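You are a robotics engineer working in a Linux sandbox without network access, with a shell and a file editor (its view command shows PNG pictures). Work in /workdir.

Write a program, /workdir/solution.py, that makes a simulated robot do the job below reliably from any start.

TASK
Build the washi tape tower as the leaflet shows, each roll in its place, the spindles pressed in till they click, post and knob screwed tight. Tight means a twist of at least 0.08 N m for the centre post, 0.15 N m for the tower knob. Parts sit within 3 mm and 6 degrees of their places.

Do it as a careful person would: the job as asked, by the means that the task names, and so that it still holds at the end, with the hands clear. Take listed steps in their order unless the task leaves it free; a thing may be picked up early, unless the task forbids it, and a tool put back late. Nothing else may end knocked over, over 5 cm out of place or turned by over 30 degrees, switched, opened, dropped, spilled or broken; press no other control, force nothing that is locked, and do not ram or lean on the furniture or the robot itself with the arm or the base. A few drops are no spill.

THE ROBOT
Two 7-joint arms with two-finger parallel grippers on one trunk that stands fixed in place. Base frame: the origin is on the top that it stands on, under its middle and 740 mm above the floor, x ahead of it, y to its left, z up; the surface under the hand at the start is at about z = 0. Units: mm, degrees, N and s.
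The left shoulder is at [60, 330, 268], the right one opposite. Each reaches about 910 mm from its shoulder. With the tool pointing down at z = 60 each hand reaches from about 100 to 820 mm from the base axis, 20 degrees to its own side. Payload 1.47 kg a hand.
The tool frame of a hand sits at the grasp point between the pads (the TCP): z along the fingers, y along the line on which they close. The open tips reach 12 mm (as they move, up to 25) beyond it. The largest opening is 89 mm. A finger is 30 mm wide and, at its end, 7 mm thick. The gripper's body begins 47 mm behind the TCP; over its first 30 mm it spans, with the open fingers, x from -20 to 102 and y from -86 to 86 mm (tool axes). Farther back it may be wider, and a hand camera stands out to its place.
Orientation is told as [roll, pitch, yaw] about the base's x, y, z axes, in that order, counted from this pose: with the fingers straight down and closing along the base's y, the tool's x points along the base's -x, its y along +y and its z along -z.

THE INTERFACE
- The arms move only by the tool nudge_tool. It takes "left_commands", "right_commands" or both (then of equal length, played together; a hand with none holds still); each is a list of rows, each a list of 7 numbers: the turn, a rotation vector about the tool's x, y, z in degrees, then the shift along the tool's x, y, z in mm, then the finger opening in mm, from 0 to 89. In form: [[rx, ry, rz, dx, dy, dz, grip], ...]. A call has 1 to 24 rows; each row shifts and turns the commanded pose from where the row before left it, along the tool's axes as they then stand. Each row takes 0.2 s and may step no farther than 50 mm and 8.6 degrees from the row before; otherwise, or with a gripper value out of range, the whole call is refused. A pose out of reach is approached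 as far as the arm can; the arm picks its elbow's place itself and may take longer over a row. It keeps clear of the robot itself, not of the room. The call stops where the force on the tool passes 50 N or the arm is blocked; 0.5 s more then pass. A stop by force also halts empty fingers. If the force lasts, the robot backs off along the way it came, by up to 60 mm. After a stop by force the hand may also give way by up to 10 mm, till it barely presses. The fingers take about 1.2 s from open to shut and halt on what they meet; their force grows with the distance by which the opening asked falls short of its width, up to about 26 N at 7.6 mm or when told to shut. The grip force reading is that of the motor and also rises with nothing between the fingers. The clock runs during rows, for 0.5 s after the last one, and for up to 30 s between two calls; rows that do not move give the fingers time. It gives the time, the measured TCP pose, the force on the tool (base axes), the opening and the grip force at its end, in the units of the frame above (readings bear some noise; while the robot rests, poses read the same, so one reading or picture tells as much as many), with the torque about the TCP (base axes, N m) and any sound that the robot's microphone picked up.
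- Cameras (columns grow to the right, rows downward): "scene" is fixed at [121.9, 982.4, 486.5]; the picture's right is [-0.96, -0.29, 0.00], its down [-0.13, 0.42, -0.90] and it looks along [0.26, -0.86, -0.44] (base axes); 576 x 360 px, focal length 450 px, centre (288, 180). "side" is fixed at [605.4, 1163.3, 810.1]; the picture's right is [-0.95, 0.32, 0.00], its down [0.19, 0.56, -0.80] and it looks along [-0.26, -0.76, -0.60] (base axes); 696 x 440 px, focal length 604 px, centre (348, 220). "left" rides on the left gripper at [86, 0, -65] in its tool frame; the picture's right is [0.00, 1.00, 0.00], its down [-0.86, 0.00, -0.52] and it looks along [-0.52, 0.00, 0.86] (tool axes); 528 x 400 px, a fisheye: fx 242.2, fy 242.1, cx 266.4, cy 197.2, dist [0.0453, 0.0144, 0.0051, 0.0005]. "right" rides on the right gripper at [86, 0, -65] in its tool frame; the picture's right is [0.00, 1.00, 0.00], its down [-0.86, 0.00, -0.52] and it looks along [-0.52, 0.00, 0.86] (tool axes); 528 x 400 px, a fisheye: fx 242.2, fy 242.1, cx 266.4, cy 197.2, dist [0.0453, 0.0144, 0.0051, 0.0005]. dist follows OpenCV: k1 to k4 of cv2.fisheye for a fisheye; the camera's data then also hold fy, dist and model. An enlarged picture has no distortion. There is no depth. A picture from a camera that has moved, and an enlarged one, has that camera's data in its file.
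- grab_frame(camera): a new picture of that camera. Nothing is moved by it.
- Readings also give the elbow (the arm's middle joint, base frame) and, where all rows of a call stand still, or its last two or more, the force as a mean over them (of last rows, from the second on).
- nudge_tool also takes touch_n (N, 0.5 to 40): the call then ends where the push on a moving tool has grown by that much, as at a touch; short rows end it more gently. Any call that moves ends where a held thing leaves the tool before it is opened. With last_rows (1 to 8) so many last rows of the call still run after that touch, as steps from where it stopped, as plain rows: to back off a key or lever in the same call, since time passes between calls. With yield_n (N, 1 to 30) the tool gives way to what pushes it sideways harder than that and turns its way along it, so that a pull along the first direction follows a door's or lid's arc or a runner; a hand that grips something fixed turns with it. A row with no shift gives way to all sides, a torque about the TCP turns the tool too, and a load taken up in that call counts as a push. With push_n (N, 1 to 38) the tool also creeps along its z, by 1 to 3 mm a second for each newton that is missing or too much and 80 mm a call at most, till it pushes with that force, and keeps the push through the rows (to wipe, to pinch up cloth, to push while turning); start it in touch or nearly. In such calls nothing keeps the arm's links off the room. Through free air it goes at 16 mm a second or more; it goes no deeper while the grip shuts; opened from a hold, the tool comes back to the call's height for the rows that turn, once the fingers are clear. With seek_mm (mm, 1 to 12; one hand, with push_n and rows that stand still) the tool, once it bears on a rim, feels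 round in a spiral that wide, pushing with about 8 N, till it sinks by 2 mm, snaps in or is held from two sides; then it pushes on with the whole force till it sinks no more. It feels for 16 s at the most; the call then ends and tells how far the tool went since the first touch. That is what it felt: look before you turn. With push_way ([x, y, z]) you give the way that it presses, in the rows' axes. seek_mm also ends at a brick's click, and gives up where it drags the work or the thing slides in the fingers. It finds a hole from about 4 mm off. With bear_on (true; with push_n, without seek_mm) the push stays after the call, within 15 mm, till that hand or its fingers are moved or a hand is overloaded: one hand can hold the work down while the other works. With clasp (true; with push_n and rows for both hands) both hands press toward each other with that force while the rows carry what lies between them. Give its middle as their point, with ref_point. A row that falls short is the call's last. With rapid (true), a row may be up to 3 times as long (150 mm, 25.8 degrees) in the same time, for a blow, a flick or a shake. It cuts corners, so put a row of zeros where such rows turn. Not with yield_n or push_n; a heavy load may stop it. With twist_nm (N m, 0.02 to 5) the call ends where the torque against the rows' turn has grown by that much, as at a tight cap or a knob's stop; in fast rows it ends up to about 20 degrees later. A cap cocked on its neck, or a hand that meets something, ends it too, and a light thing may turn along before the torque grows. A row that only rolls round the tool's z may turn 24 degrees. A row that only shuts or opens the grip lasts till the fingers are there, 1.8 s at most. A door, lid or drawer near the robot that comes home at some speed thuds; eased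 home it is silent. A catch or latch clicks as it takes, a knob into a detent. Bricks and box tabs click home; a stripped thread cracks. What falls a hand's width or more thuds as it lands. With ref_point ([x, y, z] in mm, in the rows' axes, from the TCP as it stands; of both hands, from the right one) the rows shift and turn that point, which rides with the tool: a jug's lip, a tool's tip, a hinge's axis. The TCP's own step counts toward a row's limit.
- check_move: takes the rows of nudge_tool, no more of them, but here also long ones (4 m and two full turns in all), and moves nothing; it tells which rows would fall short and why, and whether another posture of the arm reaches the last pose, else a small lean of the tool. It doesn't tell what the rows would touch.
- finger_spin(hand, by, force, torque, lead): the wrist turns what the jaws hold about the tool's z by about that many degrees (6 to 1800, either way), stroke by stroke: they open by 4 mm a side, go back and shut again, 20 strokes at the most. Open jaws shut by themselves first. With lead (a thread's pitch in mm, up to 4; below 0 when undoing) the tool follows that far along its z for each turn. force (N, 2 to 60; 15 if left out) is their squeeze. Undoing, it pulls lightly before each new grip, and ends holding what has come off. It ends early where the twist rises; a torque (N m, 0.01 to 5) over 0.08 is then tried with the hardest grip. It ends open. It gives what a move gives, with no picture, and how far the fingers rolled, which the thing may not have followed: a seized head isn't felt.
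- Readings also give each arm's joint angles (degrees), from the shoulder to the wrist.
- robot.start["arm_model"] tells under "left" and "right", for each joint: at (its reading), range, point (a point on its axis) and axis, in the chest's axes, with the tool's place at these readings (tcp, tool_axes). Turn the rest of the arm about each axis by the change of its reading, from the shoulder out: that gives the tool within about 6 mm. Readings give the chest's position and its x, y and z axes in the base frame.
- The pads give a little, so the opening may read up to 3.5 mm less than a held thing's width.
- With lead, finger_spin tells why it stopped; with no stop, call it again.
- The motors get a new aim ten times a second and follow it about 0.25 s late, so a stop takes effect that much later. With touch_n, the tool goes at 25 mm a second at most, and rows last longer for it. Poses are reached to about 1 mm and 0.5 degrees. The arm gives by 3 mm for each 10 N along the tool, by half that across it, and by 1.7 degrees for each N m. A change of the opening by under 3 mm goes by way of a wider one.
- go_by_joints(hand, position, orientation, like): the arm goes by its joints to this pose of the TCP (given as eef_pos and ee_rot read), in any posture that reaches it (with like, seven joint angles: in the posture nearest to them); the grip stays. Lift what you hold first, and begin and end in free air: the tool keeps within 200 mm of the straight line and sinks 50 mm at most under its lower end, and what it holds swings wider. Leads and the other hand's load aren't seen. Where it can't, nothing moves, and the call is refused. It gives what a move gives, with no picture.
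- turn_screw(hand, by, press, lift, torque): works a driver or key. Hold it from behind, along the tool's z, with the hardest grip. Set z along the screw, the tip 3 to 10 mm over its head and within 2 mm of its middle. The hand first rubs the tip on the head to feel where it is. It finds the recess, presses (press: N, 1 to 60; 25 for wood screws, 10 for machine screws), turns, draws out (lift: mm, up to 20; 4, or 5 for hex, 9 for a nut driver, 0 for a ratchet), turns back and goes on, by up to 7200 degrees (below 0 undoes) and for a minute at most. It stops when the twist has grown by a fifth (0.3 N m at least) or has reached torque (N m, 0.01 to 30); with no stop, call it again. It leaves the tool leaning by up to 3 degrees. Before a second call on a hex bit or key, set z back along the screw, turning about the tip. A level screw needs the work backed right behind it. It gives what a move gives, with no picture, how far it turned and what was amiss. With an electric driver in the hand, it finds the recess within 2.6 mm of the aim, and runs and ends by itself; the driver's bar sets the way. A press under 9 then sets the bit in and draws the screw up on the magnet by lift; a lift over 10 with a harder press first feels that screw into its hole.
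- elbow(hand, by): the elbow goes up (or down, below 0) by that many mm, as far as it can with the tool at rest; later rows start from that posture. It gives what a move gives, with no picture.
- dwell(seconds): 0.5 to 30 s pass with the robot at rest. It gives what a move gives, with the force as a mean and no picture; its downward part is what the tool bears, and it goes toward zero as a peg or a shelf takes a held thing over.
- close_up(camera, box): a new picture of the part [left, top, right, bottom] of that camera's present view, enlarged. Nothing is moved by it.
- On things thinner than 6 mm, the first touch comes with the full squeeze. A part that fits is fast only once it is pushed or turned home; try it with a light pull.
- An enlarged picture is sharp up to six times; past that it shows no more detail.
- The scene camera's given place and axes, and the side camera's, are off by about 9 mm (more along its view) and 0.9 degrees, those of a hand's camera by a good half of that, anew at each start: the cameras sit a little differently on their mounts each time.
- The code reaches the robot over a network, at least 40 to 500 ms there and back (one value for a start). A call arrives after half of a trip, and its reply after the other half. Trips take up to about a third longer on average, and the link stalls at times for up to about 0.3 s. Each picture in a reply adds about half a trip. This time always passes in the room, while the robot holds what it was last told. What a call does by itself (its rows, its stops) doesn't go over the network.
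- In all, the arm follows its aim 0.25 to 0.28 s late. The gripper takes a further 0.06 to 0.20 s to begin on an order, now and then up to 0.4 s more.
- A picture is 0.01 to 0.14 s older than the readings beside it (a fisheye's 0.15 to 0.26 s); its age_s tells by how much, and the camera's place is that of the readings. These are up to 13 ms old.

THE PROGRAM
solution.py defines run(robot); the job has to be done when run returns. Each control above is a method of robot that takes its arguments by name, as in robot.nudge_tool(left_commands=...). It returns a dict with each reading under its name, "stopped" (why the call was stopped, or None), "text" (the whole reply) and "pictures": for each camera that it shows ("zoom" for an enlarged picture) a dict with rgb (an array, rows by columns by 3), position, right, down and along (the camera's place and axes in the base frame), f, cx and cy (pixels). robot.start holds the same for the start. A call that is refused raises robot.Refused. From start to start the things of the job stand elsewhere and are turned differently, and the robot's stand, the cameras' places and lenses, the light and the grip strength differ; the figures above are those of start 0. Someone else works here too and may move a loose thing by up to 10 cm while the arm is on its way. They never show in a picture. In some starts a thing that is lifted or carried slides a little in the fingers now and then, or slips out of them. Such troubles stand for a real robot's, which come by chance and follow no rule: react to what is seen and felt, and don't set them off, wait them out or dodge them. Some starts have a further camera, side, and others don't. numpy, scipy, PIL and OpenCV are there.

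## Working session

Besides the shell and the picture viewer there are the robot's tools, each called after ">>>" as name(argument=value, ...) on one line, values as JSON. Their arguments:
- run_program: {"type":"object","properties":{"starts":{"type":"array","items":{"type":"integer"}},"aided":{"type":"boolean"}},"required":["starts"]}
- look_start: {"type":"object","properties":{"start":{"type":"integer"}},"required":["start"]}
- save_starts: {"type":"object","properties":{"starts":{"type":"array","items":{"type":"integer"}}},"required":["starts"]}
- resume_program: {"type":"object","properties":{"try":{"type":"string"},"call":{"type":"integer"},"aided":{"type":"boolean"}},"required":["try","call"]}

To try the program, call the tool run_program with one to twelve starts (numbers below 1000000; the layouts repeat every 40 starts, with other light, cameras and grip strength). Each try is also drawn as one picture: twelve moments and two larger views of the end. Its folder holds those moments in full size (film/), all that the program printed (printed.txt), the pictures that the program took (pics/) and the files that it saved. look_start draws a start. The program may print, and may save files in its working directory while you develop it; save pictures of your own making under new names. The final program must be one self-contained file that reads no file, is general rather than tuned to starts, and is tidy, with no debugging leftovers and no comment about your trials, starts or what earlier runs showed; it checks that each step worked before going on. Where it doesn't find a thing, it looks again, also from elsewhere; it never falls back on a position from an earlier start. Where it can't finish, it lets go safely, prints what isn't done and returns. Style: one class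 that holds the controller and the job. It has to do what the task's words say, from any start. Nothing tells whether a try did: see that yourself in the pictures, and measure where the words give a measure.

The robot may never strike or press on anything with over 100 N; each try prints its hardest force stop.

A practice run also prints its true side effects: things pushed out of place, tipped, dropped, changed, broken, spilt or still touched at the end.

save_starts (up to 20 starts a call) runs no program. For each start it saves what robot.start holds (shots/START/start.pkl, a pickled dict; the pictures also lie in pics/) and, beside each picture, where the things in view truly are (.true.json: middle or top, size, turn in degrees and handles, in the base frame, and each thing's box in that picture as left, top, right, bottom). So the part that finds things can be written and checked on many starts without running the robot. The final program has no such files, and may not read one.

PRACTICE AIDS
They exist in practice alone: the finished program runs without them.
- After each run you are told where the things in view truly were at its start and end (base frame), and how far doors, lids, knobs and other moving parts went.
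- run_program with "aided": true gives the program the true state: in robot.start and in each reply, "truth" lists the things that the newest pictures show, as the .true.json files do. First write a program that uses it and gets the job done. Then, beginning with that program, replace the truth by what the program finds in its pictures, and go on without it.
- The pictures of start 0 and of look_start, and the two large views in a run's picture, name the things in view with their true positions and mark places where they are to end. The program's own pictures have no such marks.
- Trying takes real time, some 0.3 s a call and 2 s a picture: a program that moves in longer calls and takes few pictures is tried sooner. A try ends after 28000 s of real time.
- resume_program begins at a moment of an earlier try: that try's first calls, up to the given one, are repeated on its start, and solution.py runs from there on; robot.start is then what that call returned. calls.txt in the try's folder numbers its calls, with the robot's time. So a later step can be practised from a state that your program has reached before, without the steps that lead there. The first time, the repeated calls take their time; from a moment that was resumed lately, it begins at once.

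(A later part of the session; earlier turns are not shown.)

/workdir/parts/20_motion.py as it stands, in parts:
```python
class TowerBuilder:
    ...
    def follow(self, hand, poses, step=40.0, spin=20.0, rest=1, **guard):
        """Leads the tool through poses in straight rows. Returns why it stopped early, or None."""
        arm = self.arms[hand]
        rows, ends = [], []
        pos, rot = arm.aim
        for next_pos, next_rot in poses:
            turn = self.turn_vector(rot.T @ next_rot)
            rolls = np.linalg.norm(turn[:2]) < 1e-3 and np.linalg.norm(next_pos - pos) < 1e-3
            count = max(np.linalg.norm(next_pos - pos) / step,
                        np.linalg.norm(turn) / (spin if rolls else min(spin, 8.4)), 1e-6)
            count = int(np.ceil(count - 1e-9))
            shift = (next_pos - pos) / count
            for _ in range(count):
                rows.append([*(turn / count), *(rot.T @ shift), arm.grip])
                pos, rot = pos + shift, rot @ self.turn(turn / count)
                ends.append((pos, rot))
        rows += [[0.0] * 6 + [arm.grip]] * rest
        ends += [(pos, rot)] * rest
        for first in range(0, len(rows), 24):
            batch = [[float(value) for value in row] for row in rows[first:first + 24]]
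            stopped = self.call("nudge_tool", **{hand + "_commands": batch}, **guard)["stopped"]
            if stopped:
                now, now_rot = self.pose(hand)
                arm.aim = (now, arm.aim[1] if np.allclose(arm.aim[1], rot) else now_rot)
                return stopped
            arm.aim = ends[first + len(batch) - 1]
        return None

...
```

>>> run_program(starts=[1,6,7,9,8,10,11,12], aided=true)

```text
start 1: the program ran to its end; ended at 230 s after 123 calls; force stops 0; side effects: none; picture: runs/021_start1/film.png
truly, at the start (base frame, mm): tape tower base middle [230.0, 383.0, 13.0], turned 4.0 degrees; three-armed plate middle [127.0, 165.0, 5.0], turned -16.0 degrees; maple washi roll middle [389.0, 480.0, 8.0], turned 146.0 degrees; striped washi roll middle [73.0, 433.0, 8.0], turned 89.0 degrees; daisy washi roll middle [57.0, 611.0, 8.0], turned -30.0 degrees; spotted washi roll middle [326.0, 675.0, 8.0], turned -116.0 degrees; fern washi roll middle [412.0, 816.0, 8.0], turned 173.0 degrees; striped washi roll middle [318.0, 601.0, 8.0], turned -150.0 degrees; starry washi roll middle [406.0, 640.0, 8.0], turned 168.0 degrees; spotted washi roll middle [241.0, 649.0, 8.0], turned -140.0 degrees; maple washi roll middle [234.0, 745.0, 15.0], turned 4.0 degrees; fern washi roll middle [519.0, 746.0, 8.0], turned 112.0 degrees; starry washi roll middle [240.0, 511.0, 8.0], turned -10.0 degrees; centre post middle [428.0, 288.0, 46.0], turned -92.0 degrees; tape spindle middle [388.0, 554.0, 41.0], turned 140.0 degrees; tape spindle middle [264.0, 263.0, 41.0], turned 142.0 degrees
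truly, at the end (base frame, mm): tape tower base middle [297.0, 381.0, 13.0], turned 2.0 degrees; three-armed plate middle [127.0, 165.0, 5.0], turned -16.0 degrees; maple washi roll middle [389.0, 480.0, 8.0], turned 146.0 degrees; striped washi roll middle [73.0, 433.0, 8.0], turned 89.0 degrees; daisy washi roll middle [57.0, 611.0, 8.0], turned -30.0 degrees; spotted washi roll middle [326.0, 675.0, 8.0], turned -116.0 degrees; fern washi roll middle [412.0, 816.0, 8.0], turned 173.0 degrees; striped washi roll middle [318.0, 601.0, 8.0], turned -150.0 degrees; starry washi roll middle [406.0, 640.0, 8.0], turned 168.0 degrees; spotted washi roll middle [241.0, 649.0, 8.0], turned -140.0 degrees; maple washi roll middle [234.0, 745.0, 15.0], turned 4.0 degrees; fern washi roll middle [519.0, 746.0, 8.0], turned 112.0 degrees; starry washi roll middle [240.0, 511.0, 8.0], turned -10.0 degrees; centre post middle [345.0, 395.0, 23.0], turned -75.0 degrees; tape spindle middle [388.0, 554.0, 41.0], turned 140.0 degrees; tape spindle middle [264.0, 263.0, 41.0], turned 142.0 degrees
centre post: it is not seen on the tower
lost centre post

start 6: the program ran to its end; ended at 1671 s after 1230 calls; force stops 0; side effects: none; picture: runs/021_start6/film.png
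truly, at the start (base frame, mm): tape tower base middle [284.0, -8.0, 13.0], turned -9.0 degrees; three-armed plate middle [203.0, -221.0, 5.0], turned -24.0 degrees; maple washi roll middle [383.0, 138.0, 8.0], turned 18.0 degrees; striped washi roll middle [113.0, 414.0, 8.0], turned -86.0 degrees; daisy washi roll middle [341.0, 344.0, 8.0], turned -131.0 degrees; spotted washi roll middle [299.0, 421.0, 8.0], turned -119.0 degrees; fern washi roll middle [267.0, 250.0, 8.0], turned -80.0 degrees; striped washi roll middle [426.0, 376.0, 8.0], turned -79.0 degrees; starry washi roll middle [283.0, 146.0, 8.0], turned 101.0 degrees; spotted washi roll middle [152.0, 48.0, 8.0], turned -76.0 degrees; maple washi roll middle [198.0, 345.0, 15.0], turned 90.0 degrees; fern washi roll middle [263.0, 328.0, 8.0], turned 59.0 degrees; starry washi roll middle [338.0, 260.0, 8.0], turned -53.0 degrees; centre post middle [416.0, -85.0, 46.0], turned -90.0 degrees; tape spindle middle [86.0, 31.0, 41.0], turned 148.0 degrees; tape spindle middle [346.0, -192.0, 41.0], turned -108.0 degrees
truly, at the end (base frame, mm): tape tower base middle [294.0, -12.0, 13.0], turned -23.0 degrees; three-armed plate middle [297.0, -3.0, 86.0], turned -24.0 degrees; maple washi roll middle [383.0, 138.0, 8.0], turned 18.0 degrees; striped washi roll middle [113.0, 414.0, 8.0], turned -86.0 degrees; daisy washi roll middle [341.0, 344.0, 8.0], turned -131.0 degrees; spotted washi roll middle [299.0, 421.0, 8.0], turned -119.0 degrees; fern washi roll middle [267.0, 250.0, 8.0], turned -80.0 degrees; striped washi roll middle [426.0, 376.0, 8.0], turned -79.0 degrees; starry washi roll middle [283.0, 146.0, 8.0], turned 101.0 degrees; spotted washi roll middle [152.0, 48.0, 8.0], turned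 -76.0 degrees; maple washi roll middle [198.0, 345.0, 15.0], turned 90.0 degrees; fern washi roll middle [263.0, 328.0, 8.0], turned 59.0 degrees; starry washi roll middle [338.0, 260.0, 8.0], turned -53.0 degrees; centre post middle [294.0, -12.0, 57.0], turned -112.0 degrees; tape spindle middle [322.0, -49.0, 47.0], turned 81.0 degrees; tape spindle middle [312.0, 31.0, 48.0], turned -161.0 degrees
knob: a spindle has popped out
knob: a spindle does not click in
knob: a spindle has popped out

start 7: the program ran to its end; ended at 207 s after 107 calls; force stops 0; side effects: none; picture: runs/021_start7/film.png
truly, at the start (base frame, mm): tape tower base middle [405.0, 22.0, 13.0], turned -91.0 degrees; three-armed plate middle [171.0, -151.0, 5.0], turned -134.0 degrees; maple washi roll middle [120.0, 116.0, 8.0], turned 43.0 degrees; striped washi roll middle [263.0, 97.0, 8.0], turned -94.0 degrees; daisy washi roll middle [257.0, 281.0, 8.0], turned 41.0 degrees; spotted washi roll middle [294.0, 180.0, 8.0], turned 105.0 degrees; fern washi roll middle [381.0, 192.0, 8.0], turned 102.0 degrees; striped washi roll middle [210.0, 192.0, 8.0], turned 164.0 degrees; starry washi roll middle [617.0, 217.0, 8.0], turned -157.0 degrees; spotted washi roll middle [507.0, 312.0, 8.0], turned 166.0 degrees; maple washi roll middle [267.0, 6.0, 15.0], turned -32.0 degrees; fern washi roll middle [178.0, -17.0, 8.0], turned 39.0 degrees; starry washi roll middle [382.0, 317.0, 8.0], turned 123.0 degrees; centre post middle [452.0, -144.0, 46.0], turned -127.0 degrees; tape spindle middle [365.0, -158.0, 41.0], turned 96.0 degrees; tape spindle middle [432.0, -215.0, 41.0], turned 3.0 degrees
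truly, at the end (base frame, mm): tape tower base middle [405.0, 22.0, 13.0], turned -91.0 degrees; three-armed plate middle [171.0, -151.0, 5.0], turned -134.0 degrees; maple washi roll middle [120.0, 116.0, 8.0], turned 43.0 degrees; striped washi roll middle [263.0, 97.0, 8.0], turned -94.0 degrees; daisy washi roll middle [257.0, 281.0, 8.0], turned 41.0 degrees; spotted washi roll middle [294.0, 180.0, 8.0], turned 105.0 degrees; fern washi roll middle [381.0, 192.0, 8.0], turned 102.0 degrees; striped washi roll middle [210.0, 192.0, 8.0], turned 164.0 degrees; starry washi roll middle [617.0, 217.0, 8.0], turned -157.0 degrees; spotted washi roll middle [507.0, 312.0, 8.0], turned 166.0 degrees; maple washi roll middle [267.0, 6.0, 15.0], turned -32.0 degrees; fern washi roll middle [178.0, -17.0, 8.0], turned 39.0 degrees; starry washi roll middle [382.0, 317.0, 8.0], turned 123.0 degrees; centre post middle [443.0, -9.0, 23.0], turned -131.0 degrees; tape spindle middle [365.0, -158.0, 41.0], turned 96.0 degrees; tape spindle middle [432.0, -215.0, 41.0], turned 3.0 degrees
centre post: it is not seen on the tower
lost centre post

start 9: the program ran to its end; ended at 811 s after 550 calls; force stops 0; side effects: none; picture: runs/021_start9/film.png
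truly, at the start (base frame, mm): tape tower base middle [408.0, 333.0, 13.0], turned -97.0 degrees; three-armed plate middle [104.0, 183.0, 5.0], turned -14.0 degrees; maple washi roll middle [153.0, 381.0, 8.0], turned -139.0 degrees; striped washi roll middle [331.0, 148.0, 8.0], turned -2.0 degrees; daisy washi roll middle [251.0, 600.0, 8.0], turned -121.0 degrees; spotted washi roll middle [345.0, 511.0, 8.0], turned -52.0 degrees; fern washi roll middle [342.0, 679.0, 8.0], turned -109.0 degrees; striped washi roll middle [276.0, 438.0, 8.0], turned 112.0 degrees; starry washi roll middle [331.0, 587.0, 8.0], turned -167.0 degrees; spotted washi roll middle [518.0, 562.0, 8.0], turned -96.0 degrees; maple washi roll middle [162.0, 621.0, 15.0], turned -160.0 degrees; fern washi roll middle [415.0, 621.0, 8.0], turned 67.0 degrees; starry washi roll middle [215.0, 513.0, 8.0], turned 158.0 degrees; centre post middle [453.0, 151.0, 46.0], turned -124.0 degrees; tape spindle middle [209.0, 195.0, 41.0], turned 43.0 degrees; tape spindle middle [263.0, 316.0, 41.0], turned 113.0 degrees
truly, at the end (base frame, mm): tape tower base middle [416.0, 330.0, 13.0], turned -124.0 degrees; three-armed plate middle [104.0, 183.0, 5.0], turned -14.0 degrees; maple washi roll middle [153.0, 381.0, 8.0], turned -139.0 degrees; striped washi roll middle [331.0, 148.0, 8.0], turned -2.0 degrees; daisy washi roll middle [251.0, 600.0, 8.0], turned -121.0 degrees; spotted washi roll middle [345.0, 511.0, 8.0], turned -52.0 degrees; fern washi roll middle [342.0, 679.0, 8.0], turned -109.0 degrees; striped washi roll middle [276.0, 438.0, 8.0], turned 112.0 degrees; starry washi roll middle [331.0, 587.0, 8.0], turned -167.0 degrees; spotted washi roll middle [518.0, 562.0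, 8.0], turned -96.0 degrees; maple washi roll middle [162.0, 621.0, 15.0], turned -160.0 degrees; fern washi roll middle [415.0, 621.0, 8.0], turned 67.0 degrees; starry washi roll middle [215.0, 513.0, 8.0], turned 158.0 degrees; centre post middle [416.0, 330.0, 57.0], turned -123.0 degrees; tape spindle middle [503.0, 286.0, 20.0], turned -112.0 degrees; tape spindle middle [263.0, 316.0, 41.0], turned 113.0 degrees
spindle in the brown ring: it is not seen on the tower
lost spindle in the brown ring

start 8: the program ran to its end; ended at 1747 s after 1081 calls; force stops 0; side effects: none; picture: runs/021_start8/film.png
truly, at the start (base frame, mm): tape tower base middle [295.0, -43.0, 13.0], turned 0.0 degrees; three-armed plate middle [227.0, -358.0, 5.0], turned 105.0 degrees; maple washi roll middle [216.0, 293.0, 8.0], turned 141.0 degrees; striped washi roll middle [73.0, 208.0, 8.0], turned 38.0 degrees; daisy washi roll middle [304.0, 96.0, 8.0], turned 138.0 degrees; spotted washi roll middle [447.0, 128.0, 8.0], turned 3.0 degrees; fern washi roll middle [447.0, 199.0, 8.0], turned -176.0 degrees; striped washi roll middle [102.0, 90.0, 8.0], turned -176.0 degrees; starry washi roll middle [203.0, 210.0, 8.0], turned -115.0 degrees; spotted washi roll middle [523.0, 308.0, 8.0], turned -89.0 degrees; maple washi roll middle [358.0, 207.0, 15.0], turned -64.0 degrees; fern washi roll middle [137.0, 18.0, 8.0], turned -109.0 degrees; starry washi roll middle [284.0, 215.0, 8.0], turned 25.0 degrees; centre post middle [340.0, -206.0, 46.0], turned -100.0 degrees; tape spindle middle [204.0, 144.0, 41.0], turned 27.0 degrees; tape spindle middle [245.0, -198.0, 41.0], turned 89.0 degrees
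truly, at the end (base frame, mm): tape tower base middle [290.0, -38.0, 13.0], turned -38.0 degrees; three-armed plate middle [293.0, -45.0, 86.0], turned -160.0 degrees; maple washi roll middle [216.0, 293.0, 8.0], turned 141.0 degrees; striped washi roll middle [73.0, 208.0, 8.0], turned 38.0 degrees; daisy washi roll middle [304.0, 96.0, 8.0], turned 138.0 degrees; spotted washi roll middle [447.0, 128.0, 8.0], turned 3.0 degrees; fern washi roll middle [447.0, 199.0, 8.0], turned -176.0 degrees; striped washi roll middle [102.0, 90.0, 8.0], turned -176.0 degrees; starry washi roll middle [203.0, 210.0, 8.0], turned -115.0 degrees; spotted washi roll middle [523.0, 308.0, 8.0], turned -89.0 degrees; maple washi roll middle [358.0, 207.0, 15.0], turned -64.0 degrees; fern washi roll middle [137.0, 18.0, 8.0], turned -109.0 degrees; starry washi roll middle [284.0, 215.0, 8.0], turned 25.0 degrees; centre post middle [290.0, -38.0, 57.0], turned -123.0 degrees; tape spindle middle [307.0, -81.0, 47.0], turned 2.0 degrees; tape spindle middle [319.0, -2.0, 47.0], turned 109.0 degrees
knob: a spindle has popped out
knob: a spindle has popped out

start 10: the program ran to its end; ended at 1716 s after 977 calls; force stops 0; side effects: none; picture: runs/021_start10/film.png
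truly, at the start (base frame, mm): tape tower base middle [408.0, 294.0, 13.0], turned -88.0 degrees; three-armed plate middle [193.0, 153.0, 5.0], turned 121.0 degrees; maple washi roll middle [314.0, 448.0, 8.0], turned 170.0 degrees; striped washi roll middle [377.0, 625.0, 8.0], turned -29.0 degrees; daisy washi roll middle [224.0, 625.0, 8.0], turned 66.0 degrees; spotted washi roll middle [166.0, 515.0, 8.0], turned -63.0 degrees; fern washi roll middle [465.0, 451.0, 8.0], turned -96.0 degrees; striped washi roll middle [445.0, 630.0, 8.0], turned 90.0 degrees; starry washi roll middle [576.0, 630.0, 8.0], turned 38.0 degrees; spotted washi roll middle [333.0, 548.0, 8.0], turned -64.0 degrees; maple washi roll middle [83.0, 614.0, 15.0], turned 47.0 degrees; fern washi roll middle [395.0, 451.0, 8.0], turned -9.0 degrees; starry washi roll middle [233.0, 280.0, 8.0], turned 124.0 degrees; centre post middle [351.0, 112.0, 46.0], turned -123.0 degrees; tape spindle middle [283.0, 369.0, 41.0], turned 112.0 degrees; tape spindle middle [167.0, 429.0, 41.0], turned -156.0 degrees
truly, at the end (base frame, mm): tape tower base middle [407.0, 286.0, 13.0], turned -88.0 degrees; three-armed plate middle [402.0, 278.0, 86.0], turned 151.0 degrees; maple washi roll middle [314.0, 448.0, 8.0], turned 170.0 degrees; striped washi roll middle [377.0, 625.0, 8.0], turned -29.0 degrees; daisy washi roll middle [224.0, 625.0, 8.0], turned 66.0 degrees; spotted washi roll middle [166.0, 515.0, 8.0], turned -63.0 degrees; fern washi roll middle [465.0, 451.0, 8.0], turned -96.0 degrees; striped washi roll middle [445.0, 630.0, 8.0], turned 90.0 degrees; starry washi roll middle [576.0, 630.0, 8.0], turned 38.0 degrees; spotted washi roll middle [333.0, 548.0, 8.0], turned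 -64.0 degrees; maple washi roll middle [83.0, 614.0, 15.0], turned 47.0 degrees; fern washi roll middle [395.0, 451.0, 8.0], turned -9.0 degrees; starry washi roll middle [233.0, 280.0, 8.0], turned 124.0 degrees; centre post middle [407.0, 286.0, 57.0], turned -98.0 degrees; tape spindle middle [385.0, 245.0, 48.0], turned 159.0 degrees; tape spindle middle [453.0, 287.0, 47.0], turned 163.0 degrees
knob: a spindle has popped out
knob: a spindle has popped out

start 11: the program ran to its end; ended at 1360 s after 994 calls; force stops 0; side effects: none; picture: runs/021_start11/film.png
truly, at the start (base frame, mm): tape tower base middle [429.0, 50.0, 13.0], turned -78.0 degrees; three-armed plate middle [310.0, -273.0, 5.0], turned 174.0 degrees; maple washi roll middle [333.0, 383.0, 8.0], turned -74.0 degrees; striped washi roll middle [288.0, 191.0, 8.0], turned -46.0 degrees; daisy washi roll middle [452.0, 417.0, 8.0], turned 75.0 degrees; spotted washi roll middle [476.0, 222.0, 8.0], turned -100.0 degrees; fern washi roll middle [230.0, 374.0, 8.0], turned 123.0 degrees; striped washi roll middle [376.0, 224.0, 8.0], turned 120.0 degrees; starry washi roll middle [447.0, 319.0, 8.0], turned -153.0 degrees; spotted washi roll middle [268.0, 104.0, 8.0], turned -151.0 degrees; maple washi roll middle [379.0, 318.0, 15.0], turned 81.0 degrees; fern washi roll middle [149.0, 8.0, 8.0], turned -44.0 degrees; starry washi roll middle [174.0, 274.0, 8.0], turned 162.0 degrees; centre post middle [406.0, -88.0, 46.0], turned -93.0 degrees; tape spindle middle [259.0, -71.0, 41.0], turned 27.0 degrees; tape spindle middle [477.0, -232.0, 41.0], turned -136.0 degrees
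truly, at the end (base frame, mm): tape tower base middle [422.0, 50.0, 13.0], turned -83.0 degrees; three-armed plate middle [418.0, 43.0, 86.0], turned 155.0 degrees; maple washi roll middle [333.0, 383.0, 8.0], turned -74.0 degrees; striped washi roll middle [288.0, 191.0, 8.0], turned -46.0 degrees; daisy washi roll middle [452.0, 417.0, 8.0], turned 75.0 degrees; spotted washi roll middle [476.0, 222.0, 8.0], turned -100.0 degrees; fern washi roll middle [230.0, 374.0, 8.0], turned 123.0 degrees; striped washi roll middle [376.0, 224.0, 8.0], turned 120.0 degrees; starry washi roll middle [447.0, 319.0, 8.0], turned -153.0 degrees; spotted washi roll middle [268.0, 104.0, 8.0], turned -151.0 degrees; maple washi roll middle [379.0, 318.0, 15.0], turned 81.0 degrees; fern washi roll middle [149.0, 8.0, 8.0], turned -44.0 degrees; starry washi roll middle [174.0, 274.0, 8.0], turned 162.0 degrees; centre post middle [422.0, 50.0, 57.0], turned -89.0 degrees; tape spindle middle [403.0, 8.0, 48.0], turned -34.0 degrees; tape spindle middle [468.0, 55.0, 47.0], turned -144.0 degrees
knob: a spindle has popped out
knob: a spindle has popped out

start 12: the program ran to its end; ended at 1492 s after 1016 calls; force stops 0; side effects: none; picture: runs/021_start12/film.png
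truly, at the start (base frame, mm): tape tower base middle [403.0, 285.0, 13.0], turned -176.0 degrees; three-armed plate middle [108.0, 130.0, 5.0], turned 100.0 degrees; maple washi roll middle [144.0, 450.0, 8.0], turned -37.0 degrees; striped washi roll middle [356.0, 39.0, 8.0], turned 125.0 degrees; daisy washi roll middle [235.0, 581.0, 8.0], turned 127.0 degrees; spotted washi roll middle [152.0, 262.0, 8.0], turned -84.0 degrees; fern washi roll middle [452.0, 460.0, 8.0], turned -55.0 degrees; striped washi roll middle [251.0, 304.0, 8.0], turned 48.0 degrees; starry washi roll middle [350.0, 570.0, 8.0], turned 25.0 degrees; spotted washi roll middle [159.0, 335.0, 8.0], turned -153.0 degrees; maple washi roll middle [357.0, 444.0, 15.0], turned 176.0 degrees; fern washi roll middle [260.0, 395.0, 8.0], turned -93.0 degrees; starry washi roll middle [595.0, 492.0, 8.0], turned -14.0 degrees; centre post middle [460.0, 144.0, 46.0], turned -73.0 degrees; tape spindle middle [422.0, 12.0, 41.0], turned 75.0 degrees; tape spindle middle [248.0, 215.0, 41.0], turned 122.0 degrees
truly, at the end (base frame, mm): tape tower base middle [413.0, 287.0, 13.0], turned 152.0 degrees; three-armed plate middle [409.0, 280.0, 86.0], turned 152.0 degrees; maple washi roll middle [144.0, 450.0, 8.0], turned -37.0 degrees; striped washi roll middle [356.0, 39.0, 8.0], turned 125.0 degrees; daisy washi roll middle [235.0, 581.0, 8.0], turned 127.0 degrees; spotted washi roll middle [152.0, 262.0, 8.0], turned -84.0 degrees; fern washi roll middle [452.0, 460.0, 8.0], turned -55.0 degrees; striped washi roll middle [251.0, 304.0, 8.0], turned 48.0 degrees; starry washi roll middle [350.0, 570.0, 8.0], turned 25.0 degrees; spotted washi roll middle [159.0, 335.0, 8.0], turned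 -153.0 degrees; maple washi roll middle [357.0, 444.0, 15.0], turned 176.0 degrees; fern washi roll middle [260.0, 395.0, 8.0], turned -93.0 degrees; starry washi roll middle [595.0, 492.0, 8.0], turned -14.0 degrees; centre post middle [413.0, 287.0, 57.0], turned -82.0 degrees; tape spindle middle [389.0, 326.0, 48.0], turned 54.0 degrees; tape spindle middle [392.0, 246.0, 48.0], turned 32.0 degrees
knob: the base is not where it was seen
knob: a spindle has popped out
```

```bash
cd /workdir; for n in 1 7; do echo == $n; tail -32 runs/021_start$n/log.txt | cut -c1-150; done; echo == 9;  tail -42 runs/021_start9/log.txt | cut -c1-150
```

```text
== 1
158 plan centre post left lean 0.000 heading -30.000 21.264
162 pick centre post [425.59 289.35 0.03] [-2.02 1.72 0.03] q 0.500
170 gripped 16.100 24.100 [-0.74 -0.00 58.40]
176      try [-0.58 -0.31 0.01] [0.24 -0.50 -0.00] 0.580
176      try [0.32 -0.29 -1.58] [0.27 1.31 0.00] 0.630
176      try [-0.05 -0.29 -0.95] [0.29 1.85 0.00] 0.620
176      try [-0.62 -0.29 14.41] [0.14 -2.76 0.00] 0.397
176      try [0.38 -0.37 17.39] [-0.13 -1.75 -0.00] 0.397
176      try [-2.11 -0.27 2.29] [0.25 0.40 0.02] 0.578
176   tower [296.13 380.72 -0.11] [0.55 0.41 -0.00] 0 -28.021 q 0.741
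179       [1.81 -0.07 8.78] [-0.19 -1.33 0.25]
181       [0.35 0.09 6.78] [0.04 -0.11 -0.21]
182       [0.05 -0.41 5.68] [-0.01 -0.24 -0.51]
183       [0.15 -0.71 3.38] [-0.03 -0.27 -0.28]
185       [0.45 0.39 1.48] [0.00 -0.40 -0.46]
186       [0.45 0.29 0.38] [-0.12 -0.39 -0.26]
186      press [296.80 380.60 80.80] [-0.12 -0.39 -0.26]
188      press [296.80 380.70 79.10] [-0.07 -0.43 -0.17]
189      press [296.80 380.70 79.10] [-0.19 -0.67 0.48]
190      press [297.00 380.70 79.10] [-0.85 -0.68 3.58]
190      press [297.00 380.70 79.10] [-0.85 -0.68 3.58]
192      press [296.90 380.70 79.10] [-0.26 -0.47 0.90]
192 seated [0.41 0.03 7.49] 0
204   tower [296.05 380.40 -0.08] [-0.08 -0.32 0.03] 0 -28.007 q 0.645
204 inspect centre post [-0.13 -0.02 0.11] q 0.199
213   tower [295.89 380.62 -0.10] [-0.16 0.22 -0.02] 0 -27.985 q 0.638
213 inspect centre post [-0.30 -0.10 3.87] q 0.151
218   tower [295.93 380.28 -0.00] [0.05 -0.35 0.10] 0 -28.015 q 0.594
218 inspect centre post [0.21 -0.38 -1.05] q 0.140
223   tower [295.98 380.64 0.07] [0.05 0.36 0.07] 0 -27.987 q 0.625
223 inspect centre post [0.62 0.07 2.67] q 0.090
223 TROUBLE centre post it is not seen on the tower [342.90 389.20 190.00] 27.900 0
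== 7
148      try [0.85 -0.71 -1.07] [-0.11 1.56 -0.00] 0.659
148   tower [405.82 22.38 -0.37] [0.33 0.23 -0.37] 0 -0.589 q 0.709
150      try [0.38 0.16 -0.00] [0.06 0.09 -0.00] 0.648
150      try [1.45 0.03 -1.57] [0.01 -0.78 0.00] 0.686
150      try [1.30 0.07 -1.31] [0.03 -0.55 0.00] 0.683
150      try [-1.10 0.18 17.83] [-0.02 -2.67 -0.00] 0.398
150      try [-3.02 0.23 21.29] [-0.09 -5.00 -0.00] 0.362
150      try [1.31 0.07 -1.35] [-0.00 -0.73 0.00] 0.679
150   tower [405.91 22.15 -0.27] [0.10 -0.23 0.10] 0 -0.584 q 0.715
154       [1.23 -0.50 7.32] [-0.38 0.18 0.50]
155       [0.03 -0.30 6.12] [-0.13 0.09 0.00]
157       [0.13 -0.00 4.32] [0.03 -0.02 -0.21]
158       [-0.07 -0.10 3.02] [-0.11 -0.09 -0.17]
160       [-0.07 -0.30 0.82] [0.13 -0.16 -0.24]
161       [0.03 -0.30 0.42] [0.31 0.16 0.15]
163       [0.40 0.63 0.12] [0.21 -0.19 0.30]
163      press [405.80 22.30 79.20] [0.21 -0.19 0.30]
164      press [405.90 22.30 79.20] [-0.64 0.49 3.79]
164      press [405.90 22.30 79.20] [-0.64 0.49 3.79]
165      press [405.80 22.30 79.20] [-0.12 -0.02 1.30]
167      press [405.80 22.20 79.20] [0.02 -0.23 1.05]
168      press [405.80 22.20 80.10] [0.18 -0.01 -0.18]
168 seated [0.40 0.63 7.39] 0
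180   tower [405.35 22.62 0.04] [-0.56 0.47 0.30] 0 -0.665 q 0.624
180 inspect centre post [-0.00 0.06 0.44] q 0.137
189   tower [405.77 22.03 -0.13] [0.41 -0.59 -0.17] 0 -0.617 q 0.610
189 inspect centre post [0.10 0.05 6.29] q 0.121
194   tower [405.72 22.24 -0.21] [-0.05 0.20 -0.08] 0 -0.613 q 0.607
194 inspect centre post [0.13 0.26 5.99] q 0.128
200   tower [405.19 22.50 -0.23] [-0.52 0.27 -0.02] 0 -0.635 q 0.625
200 inspect centre post [-0.39 -0.06 7.10] q 0.177
200 TROUBLE centre post it is not seen on the tower [406.00 22.30 190.20] 27.900 0
== 9
749      try [5.75 0.64 12.52] [0.08 3.56 -0.00] 0.288
749      try [-7.87 -0.71 8.27] [-0.10 9.32 -0.01] 0.503
749   tower [416.89 329.75 -0.13] [0.02 0.22 0.12] 0 -34.056 q 0.699
749 contact 2.000 1200 [-0.17 1.78 7.64] 9.000
753       [-1.23 0.67 4.99] [0.09 -0.24 0.04]
754       [-1.03 0.67 3.09] [0.17 0.20 0.08]
756       [-0.23 -0.53 1.39] [-0.02 -0.06 0.72]
757       [-0.10 0.16 1.49] [-0.93 -0.73 3.66]
757      try [0.12 -0.69 -0.01] [0.05 0.10 0.00] 0.624
757      try [1.96 -0.56 -1.09] [-0.03 0.70 -0.00] 0.635
757      try [-2.81 0.08 3.06] [-0.32 4.64 -0.02] 0.477
757      try [2.29 0.36 9.39] [0.06 7.29 0.01] 0.368
757      try [10.08 -0.27 24.52] [-0.04 -5.37 0.00] 0.427
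757      try [-4.50 -0.06 6.21] [0.08 11.27 0.03] 0.424
757   tower [416.56 329.46 -0.15] [-0.33 -0.28 -0.02] 0 -34.079 q 0.707
757 contact 2.000 1350 [-0.25 -2.04 7.61] 9.000
761       [-1.27 -0.07 4.85] [0.17 -0.11 0.08]
762       [0.03 0.43 3.75] [0.00 0.29 -0.11]
764       [-0.87 0.93 2.15] [-0.12 -0.10 0.17]
765       [0.12 -0.19 1.14] [-0.77 0.17 2.90]
765      press [447.70 311.40 87.40] [-0.77 0.17 2.90]
767      press [447.70 311.30 87.40] [-0.66 0.16 3.44]
767      press [447.70 311.30 87.40] [-0.66 0.16 3.44]
768      press [448.00 311.30 87.30] [-1.71 -1.04 8.68]
768      press [448.00 311.30 87.30] [-1.71 -1.04 8.68]
770      press [448.50 311.40 87.60] [-2.54 -1.67 10.95]
771      press [449.00 311.30 87.30] [-3.11 -2.42 15.65]
771      press [449.00 311.30 87.30] [-3.11 -2.42 15.65]
773      press [449.00 311.00 87.30] [-2.31 -0.85 12.93]
774      press [448.50 310.90 87.30] [1.23 -0.06 4.10]
776      press [447.70 311.40 87.20] [0.01 -0.40 3.43]
777      press [446.10 311.50 87.60] [0.04 -0.03 0.32]
777 seated [1.12 1.54 7.29] 1
781   tower [417.06 329.53 -0.26] [0.50 0.07 -0.10] 0 -34.016 q 0.621
781 inspect spindle in the brown ring [0.14 -0.06 5.66] q 0.210
793   tower [416.77 329.18 -0.39] [-0.30 -0.36 -0.13] 0 -33.951 q 0.584
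793 inspect spindle in the brown ring [0.05 -0.08 -0.01] q 0.153
798   tower [416.47 328.94 0.03] [-0.29 -0.24 0.42] 0 -34.050 q 0.582
798 inspect spindle in the brown ring [0.25 -0.03 -4.95] q 0.132
804   tower [417.01 329.29 0.00] [0.53 0.35 -0.03] 0 -34.042 q 0.627
804 inspect spindle in the brown ring [0.08 0.16 -3.55] q 0.169
804 TROUBLE spindle in the brown ring it is not seen on the tower [455.30 303.20 190.50] 35.500 0
```

```bash
cd /workdir && for n in 6 10; do echo == $n; grep "TIGHT\|HEARD\|post target\|TROUBLE\|pressed" runs/021_start$n/log.txt | cut -c1-190 | sed 's/TIGHT //; s/twist //; s/nudge_tool//'; done
```

```text
== 6
98 post target 0.250
345 post 0 0.043 [-2.17 2.89 7.89] [284.40 -7.90 72.30] loose 0 base -9/0 plat -24/0 post -83/0
351 post 1 0.061 [-2.96 3.65 10.17] [284.50 -8.00 72.30] loose 0 base -9/0 plat -24/0 post -85/0
358 post 2 0.067 [-3.77 2.31 10.38] [284.70 -8.10 72.30] loose 0 base -9/0 plat -24/0 post -88/0
364 post 3 0.057 [-2.42 0.80 8.82] [284.70 -8.00 72.30] loose 0 base -9/0 plat -24/0 post -90/0
371 post 4 0.089 [-1.43 2.33 9.06] [284.80 -8.10 72.30] loose 0 base -9/0 plat -24/0 post -93/0
377 post 5 0.107 [-1.38 2.57 9.56] [284.80 -8.10 72.30] loose 0 base -9/0 plat -24/0 post -95/0
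384 post 6 0.107 [-1.69 2.12 9.25] [284.90 -8.20 72.40] loose 0 base -9/0 plat -24/0 post -97/0
390 post 7 0.133 [-1.72 2.28 9.51] [285.00 -8.30 72.30] loose 0 base -10/0 plat -24/0 post -100/0
397 post 8 0.123 [-1.23 2.28 9.31] [285.00 -8.30 72.20] loose 0 base -10/0 plat -24/0 post -100/0
403 post 9 0.047 [-0.72 1.61 6.93] [285.10 -8.40 72.10] loose 0 base -10/0 plat -24/0 post -100/0
411 post 10 0.083 [-1.96 1.80 8.93] [285.20 -8.20 72.00] loose 0 base -10/0 plat -24/0 post -100/0
418 post 11 0.015 [-0.90 2.74 9.03] [285.40 -8.30 71.80] loose 0 base -10/0 plat -24/0 post -100/0
424 post 12 0.055 [-1.15 2.95 9.11] [285.40 -8.40 71.70] loose 0 base -10/0 plat -24/0 post -100/0
430 post 13 0.083 [0.38 1.46 7.90] [285.40 -8.40 71.50] loose 0 base -10/0 plat -24/0 post -100/0
437 post 14 0.089 [0.47 1.80 8.11] [285.50 -8.20 71.50] loose 0 base -10/0 plat -24/0 post -100/0
444 post 15 0.123 [-1.20 2.51 9.07] [285.70 -8.30 71.40] loose 0 base -10/0 plat -24/0 post -100/0
450 post 16 0.147 [-0.10 1.28 7.93] [285.90 -8.10 71.30] loose 0 base -10/0 plat -24/0 post -100/0
456 post 17 0.125 [0.79 -0.25 5.98] [286.10 -8.00 71.30] loose 0 base -10/0 plat -24/0 post -100/0
464 post 18 0.085 [-0.72 1.85 10.09] [286.30 -8.20 71.10] loose 0 base -10/0 plat -24/0 post -100/0
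471 post 19 0.043 [-0.88 2.12 10.73] [286.30 -8.20 71.00] loose 0 base -10/0 plat -24/0 post -100/0
477 post 20 0.069 [0.63 2.72 7.69] [286.50 -8.30 70.90] loose 0 base -10/0 plat -24/0 post -100/0
485 post 21 0.051 [-0.59 2.02 10.28] [286.60 -8.30 70.60] loose 0 base -10/0 plat -24/0 post -101/0
532 HEARD  snap
598 HEARD  snap
691 HEARD  snap
1040 knob 0 0.017 [-2.93 2.16 7.36] [290.00 -7.80 124.20] loose 0 base -32/0 plat -32/0 post -122/0 spin -170/0 spin 72/0
1048 knob 1 0.017 [-1.58 1.52 8.74] [290.10 -7.70 124.10] loose 0 base -32/0 plat -32/0 post -122/0 spin -170/0 spin 72/0
1054 knob 2 0.022 [-2.02 1.17 8.60] [290.10 -7.80 124.10] loose 0 base -32/0 plat -32/0 post -122/0 spin -170/0 spin 72/0
1060 knob 3 0.025 [-2.48 1.42 11.19] [290.20 -7.80 124.20] loose 0 base -32/0 plat -32/0 post -122/0 spin -170/0 spin 72/0
1067 knob 4 0.025 [0.29 -0.06 7.87] [290.10 -7.70 124.20] loose 0 base -32/0 plat -32/0 post -122/0 spin -170/0 spin 72/0
1094 knob 0 0.069 [-2.31 2.31 8.70] [290.00 -7.30 125.50] loose 0 base -32/0 plat -32/0 post -122/0 spin -170/0 spin 72/0
1100 knob 1 0.055 [-2.53 1.44 8.60] [290.20 -7.50 125.40] loose 0 base -32/0 plat -32/0 post -122/0 spin -171/0 spin 71/0
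1107 knob 2 0.075 [-2.54 1.71 8.04] [290.30 -7.50 125.30] loose 0 base -32/0 plat -32/0 post -122/0 spin -171/0 spin 71/0
1113 knob 3 0.061 [-1.44 0.84 6.12] [290.30 -7.50 125.10] loose 0 base -32/0 plat -33/0 post -122/0 spin -171/0 spin 71/0
1122 knob 4 0.059 [-2.78 2.96 11.28] [290.60 -8.00 125.00] loose 0 base -32/0 plat -33/0 post -122/0 spin -171/0 spin 71/0
1128 knob 5 0.061 [-2.08 1.93 7.99] [290.60 -8.30 124.90] loose 0 base -32/0 plat -33/0 post -123/0 spin -171/0 spin 71/0
1134 knob 6 0.065 [0.18 0.57 6.97] [290.50 -8.30 124.70] loose 0 base -32/0 plat -33/0 post -123/0 spin -171/0 spin 71/0
1142 knob 7 0.081 [-1.02 1.20 9.81] [290.60 -8.50 124.60] loose 0 base -33/0 plat -33/0 post -123/0 spin -171/0 spin 71/0
1149 knob 8 0.085 [-0.81 1.58 9.45] [290.60 -8.50 124.40] loose 0 base -33/0 plat -33/0 post -123/0 spin -171/0 spin 71/0
1155 knob 9 0.087 [-2.13 0.44 9.79] [290.70 -8.50 124.20] loose 0 base -33/0 plat -33/0 post -123/0 spin -171/0 spin 71/0
1162 knob 10 0.111 [-0.73 -0.21 7.45] [290.70 -8.40 124.10] loose 0 base -33/0 plat -33/0 post -123/0 spin -171/0 spin 71/0
1164 HEARD  pop
1170 knob 11 0.105 [-1.51 0.49 9.75] [290.80 -8.40 123.40] loose 1 base -33/0 plat -33/0 post -123/0 spin -171/0 spin 71/0
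1176 knob 12 0.131 [-2.01 0.74 9.90] [290.80 -8.40 123.30] loose 1 base -33/0 plat -33/0 post -123/0 spin -171/0 spin 71/0
1182 knob 13 0.121 [-1.99 1.05 9.57] [291.00 -8.20 123.10] loose 1 base -33/0 plat -34/0 post -123/0 spin -171/0 spin 71/0
1189 knob 14 0.107 [-1.13 1.56 9.88] [291.00 -8.70 123.10] loose 1 base -33/0 plat -34/0 post -123/0 spin -172/0 spin 70/0
1198 TROUBLE knob a spindle has popped out [289.20 -6.70 172.20] 37.300 1
1220 pressed under tight knob 1 base -33/0 plat -34/0 post -123/0 spin -172/0 spin 70/0
1242 pressed under tight knob 1 base -33/0 plat -34/0 post -123/0 spin -172/0 spin 70/0
1263 pressed under tight knob 1 base -33/0 plat -34/0 post -123/0 spin -172/0 spin 70/0
1285 HEARD  pop, pop
1321 pressed spindle in the red ring 5.000 3
1343 pressed spindle in the brown ring 5.000 3
1362 pressed spindle in the green ring 5.000 3
1371 HEARD  snap
1376 pressed spindle in the green ring 9.000 2
1388 HEARD  snap
1390 HEARD  pop
1394 pressed spindle in the red ring 9.000 2
1411 HEARD  snap
1417 pressed spindle in the brown ring 9.000 1
1426 HEARD  pop
1428 HEARD  snap
1430 HEARD  pop
1435 pressed spindle in the brown ring 14.000 2
1454 HEARD  snap
1463 pressed spindle in the red ring 14.000 1
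1483 pressed spindle in the green ring 14.000 1
1483 TROUBLE knob a spindle does not click in [318.70 -41.20 164.70] 0.000 1
1504 pressed spindle in the green ring 5.000 1
1521 pressed spindle in the red ring 5.000 1
1538 HEARD  snap
1542 pressed spindle in the brown ring 5.000 0
1565 HEARD  pop, pop
1593 knob 0 0.016 [-3.15 2.62 8.85] [294.10 -10.60 125.50] loose 2 base -24/0 plat -24/0 post -112/0 spin -161/0 spin 81/0
1599 knob 1 0.020 [-1.79 1.39 8.14] [294.20 -10.70 125.50] loose 2 base -24/0 plat -24/0 post -112/0 spin -161/0 spin 81/0
1606 knob 2 0.022 [-1.33 1.31 8.00] [294.30 -10.70 125.40] loose 2 base -24/0 plat -24/0 post -112/0 spin -162/0 spin 81/0
1612 knob 3 0.040 [-0.56 1.02 8.19] [294.40 -10.50 125.50] loose 2 base -24/0 plat -24/0 post -112/0 spin -162/0 spin 81/0
1638 knob 0 0.042 [-3.22 2.28 9.07] [294.50 -11.00 125.90] loose 2 base -23/0 plat -23/0 post -111/0 spin -161/0 spin 82/0
1644 knob 1 0.056 [-0.81 1.10 8.06] [294.30 -10.90 125.70] loose 2 base -23/0 plat -24/0 post -112/0 spin -161/0 spin 82/0
1651 knob 2 0.058 [-0.60 1.00 8.19] [294.40 -10.90 125.70] loose 2 base -23/0 plat -24/0 post -112/0 spin -161/0 spin 82/0
1657 knob 3 0.056 [-1.05 0.83 8.26] [294.50 -11.00 125.60] loose 2 base -23/0 plat -24/0 post -112/0 spin -161/0 spin 81/0
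1665 TROUBLE knob a spindle has popped out [293.80 -10.20 175.60] 37.500 2
== 10
132 post target 0.100
431 post 0 0.034 [-4.80 -0.20 10.41] [404.80 294.60 72.30] loose 0 base -96/0 plat 121/0 post -98/0
440 post 1 0.060 [-2.34 0.91 8.98] [404.80 294.40 72.30] loose 0 base -96/0 plat 121/0 post -101/0
449 post 2 0.072 [-2.47 0.56 8.98] [404.90 294.40 72.30] loose 0 base -96/0 plat 121/0 post -103/0
458 post 3 0.086 [-1.49 -1.38 8.06] [404.90 294.40 72.30] loose 0 base -96/0 plat 121/0 post -106/0
467 post 4 0.102 [-1.70 -1.32 7.74] [404.90 294.40 72.20] loose 0 base -96/0 plat 121/0 post -108/0
528 HEARD  snap
579 HEARD  snap
643 HEARD  snap
1039 knob 0 0.027 [-3.29 0.03 8.90] [402.80 287.90 126.00] loose 0 base -121/0 plat 120/0 post -133/0 spin 127/0 spin 129/0
1048 knob 1 0.042 [-3.49 0.91 9.27] [403.00 287.90 126.00] loose 0 base -121/0 plat 120/0 post -133/0 spin 127/0 spin 129/0
1058 knob 2 0.026 [-3.03 -1.09 8.60] [403.20 288.00 125.90] loose 0 base -121/0 plat 120/0 post -133/0 spin 127/0 spin 129/0
1066 knob 3 0.047 [-3.13 -1.62 8.52] [403.30 288.20 125.80] loose 0 base -121/0 plat 120/0 post -133/0 spin 127/0 spin 129/0
1076 knob 4 0.045 [-0.47 0.24 7.54] [403.30 288.10 125.70] loose 0 base -121/0 plat 120/0 post -133/0 spin 127/0 spin 129/0
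1086 knob 5 0.042 [-1.30 -0.21 10.04] [403.20 288.20 125.40] loose 0 base -121/0 plat 120/0 post -133/0 spin 127/0 spin 129/0
1095 knob 6 0.051 [-0.59 -0.21 7.46] [403.30 288.20 125.30] loose 0 base -121/0 plat 119/0 post -133/0 spin 127/0 spin 129/0
1106 knob 7 0.056 [-1.55 -0.34 9.68] [403.40 288.20 125.10] loose 0 base -121/0 plat 119/0 post -133/0 spin 127/0 spin 129/0
1115 knob 8 0.056 [-1.48 -0.30 9.72] [403.50 288.20 124.90] loose 0 base -121/0 plat 119/0 post -133/0 spin 127/0 spin 129/0
1124 knob 9 0.068 [-1.89 0.08 10.10] [403.70 288.30 124.80] loose 0 base -121/0 plat 119/0 post -133/0 spin 127/0 spin 129/0
1133 knob 10 0.072 [-1.93 -0.34 10.31] [403.80 288.30 124.70] loose 0 base -121/0 plat 119/0 post -133/0 spin 127/0 spin 129/0
1135 HEARD  pop, pop
1142 knob 11 0.076 [-0.70 -0.58 6.70] [403.90 288.30 124.50] loose 2 base -121/0 plat 118/0 post -134/0 spin 126/0 spin 129/0
1146 HEARD  pop
1153 knob 12 0.090 [-1.21 -0.33 9.94] [403.90 288.30 124.40] loose 3 base -122/0 plat 117/0 post -136/0 spin 126/0 spin 128/0
1162 knob 13 0.070 [-2.45 -0.23 9.55] [404.00 288.40 124.10] loose 3 base -122/0 plat 116/0 post -136/0 spin 125/0 spin 127/0
1171 knob 14 0.080 [-2.69 1.12 10.20] [404.20 288.30 123.80] loose 3 base -123/0 plat 116/0 post -136/0 spin 124/0 spin 127/0
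1185 TROUBLE knob a spindle has popped out [401.70 288.30 173.60] 37.200 3
1218 pressed under tight knob 3 base -123/0 plat 116/0 post -136/0 spin 123/0 spin 127/0
1243 pressed under tight knob 3 base -123/0 plat 116/0 post -136/0 spin 123/0 spin 127/0
1276 pressed under tight knob 3 base -123/0 plat 116/0 post -136/0 spin 123/0 spin 127/0
1347 HEARD  snap
1353 pressed spindle in the green ring 5.000 2
1379 pressed spindle in the brown ring 5.000 2
1394 HEARD  snap
1398 pressed spindle in the red ring 5.000 1
1416 pressed spindle in the red ring 9.000 1
1446 pressed spindle in the green ring 9.000 1
1462 HEARD  snap
1469 pressed spindle in the brown ring 9.000 0
1531 knob 0 0.009 [-3.62 0.69 10.55] [404.90 286.30 125.30] loose 0 base -89/0 plat 151/0 post -99/0 spin 158/0 spin 162/0
1540 knob 1 0.027 [-3.58 0.39 10.90] [405.20 286.20 125.20] loose 0 base -89/0 plat 151/0 post -99/0 spin 157/0 spin 162/0
1549 knob 2 0.007 [-0.65 2.24 7.46] [405.20 286.10 125.10] loose 0 base -89/0 plat 151/0 post -99/0 spin 157/0 spin 162/0
1560 knob 3 0.035 [-0.90 0.19 9.44] [405.40 286.00 124.70] loose 0 base -89/0 plat 151/0 post -99/0 spin 157/0 spin 162/0
1569 knob 4 0.021 [-0.93 0.27 9.07] [405.50 286.10 124.60] loose 0 base -89/0 plat 151/0 post -99/0 spin 157/0 spin 162/0
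1574 HEARD  pop
1605 knob 0 0.025 [-0.95 0.20 5.47] [405.50 285.90 126.00] loose 1 base -89/0 plat 151/0 post -99/0 spin 158/0 spin 162/0
1616 knob 1 0.027 [-2.27 0.95 8.05] [405.70 285.70 125.70] loose 1 base -89/0 plat 151/0 post -99/0 spin 158/0 spin 162/0
1625 knob 2 0.029 [-1.94 -0.83 7.97] [405.80 285.80 125.50] loose 1 base -89/0 plat 151/0 post -99/0 spin 158/0 spin 162/0
1634 knob 3 0.045 [-1.40 -1.10 7.59] [406.00 285.90 125.60] loose 1 base -89/0 plat 151/0 post -99/0 spin 158/0 spin 162/0
1638 HEARD  pop
1668 knob 0 0.038 [-4.27 0.23 9.64] [406.60 285.60 126.90] loose 2 base -88/0 plat 153/0 post -97/0 spin 159/0 spin 163/0
1670 HEARD  pop
1677 knob 1 0.028 [-0.05 -0.49 5.96] [406.40 285.70 126.10] loose 3 base -88/0 plat 153/0 post -97/0 spin 159/0 spin 163/0
1688 knob 2 0.062 [-1.58 1.33 8.51] [406.70 285.40 125.70] loose 3 base -88/0 plat 153/0 post -97/0 spin 159/0 spin 163/0
1697 knob 3 0.058 [-1.07 -0.06 8.10] [406.80 285.50 125.50] loose 3 base -88/0 plat 151/0 post -98/0 spin 159/0 spin 163/0
1709 TROUBLE knob a spindle has popped out [406.30 285.70 175.10] 37.300 3
```

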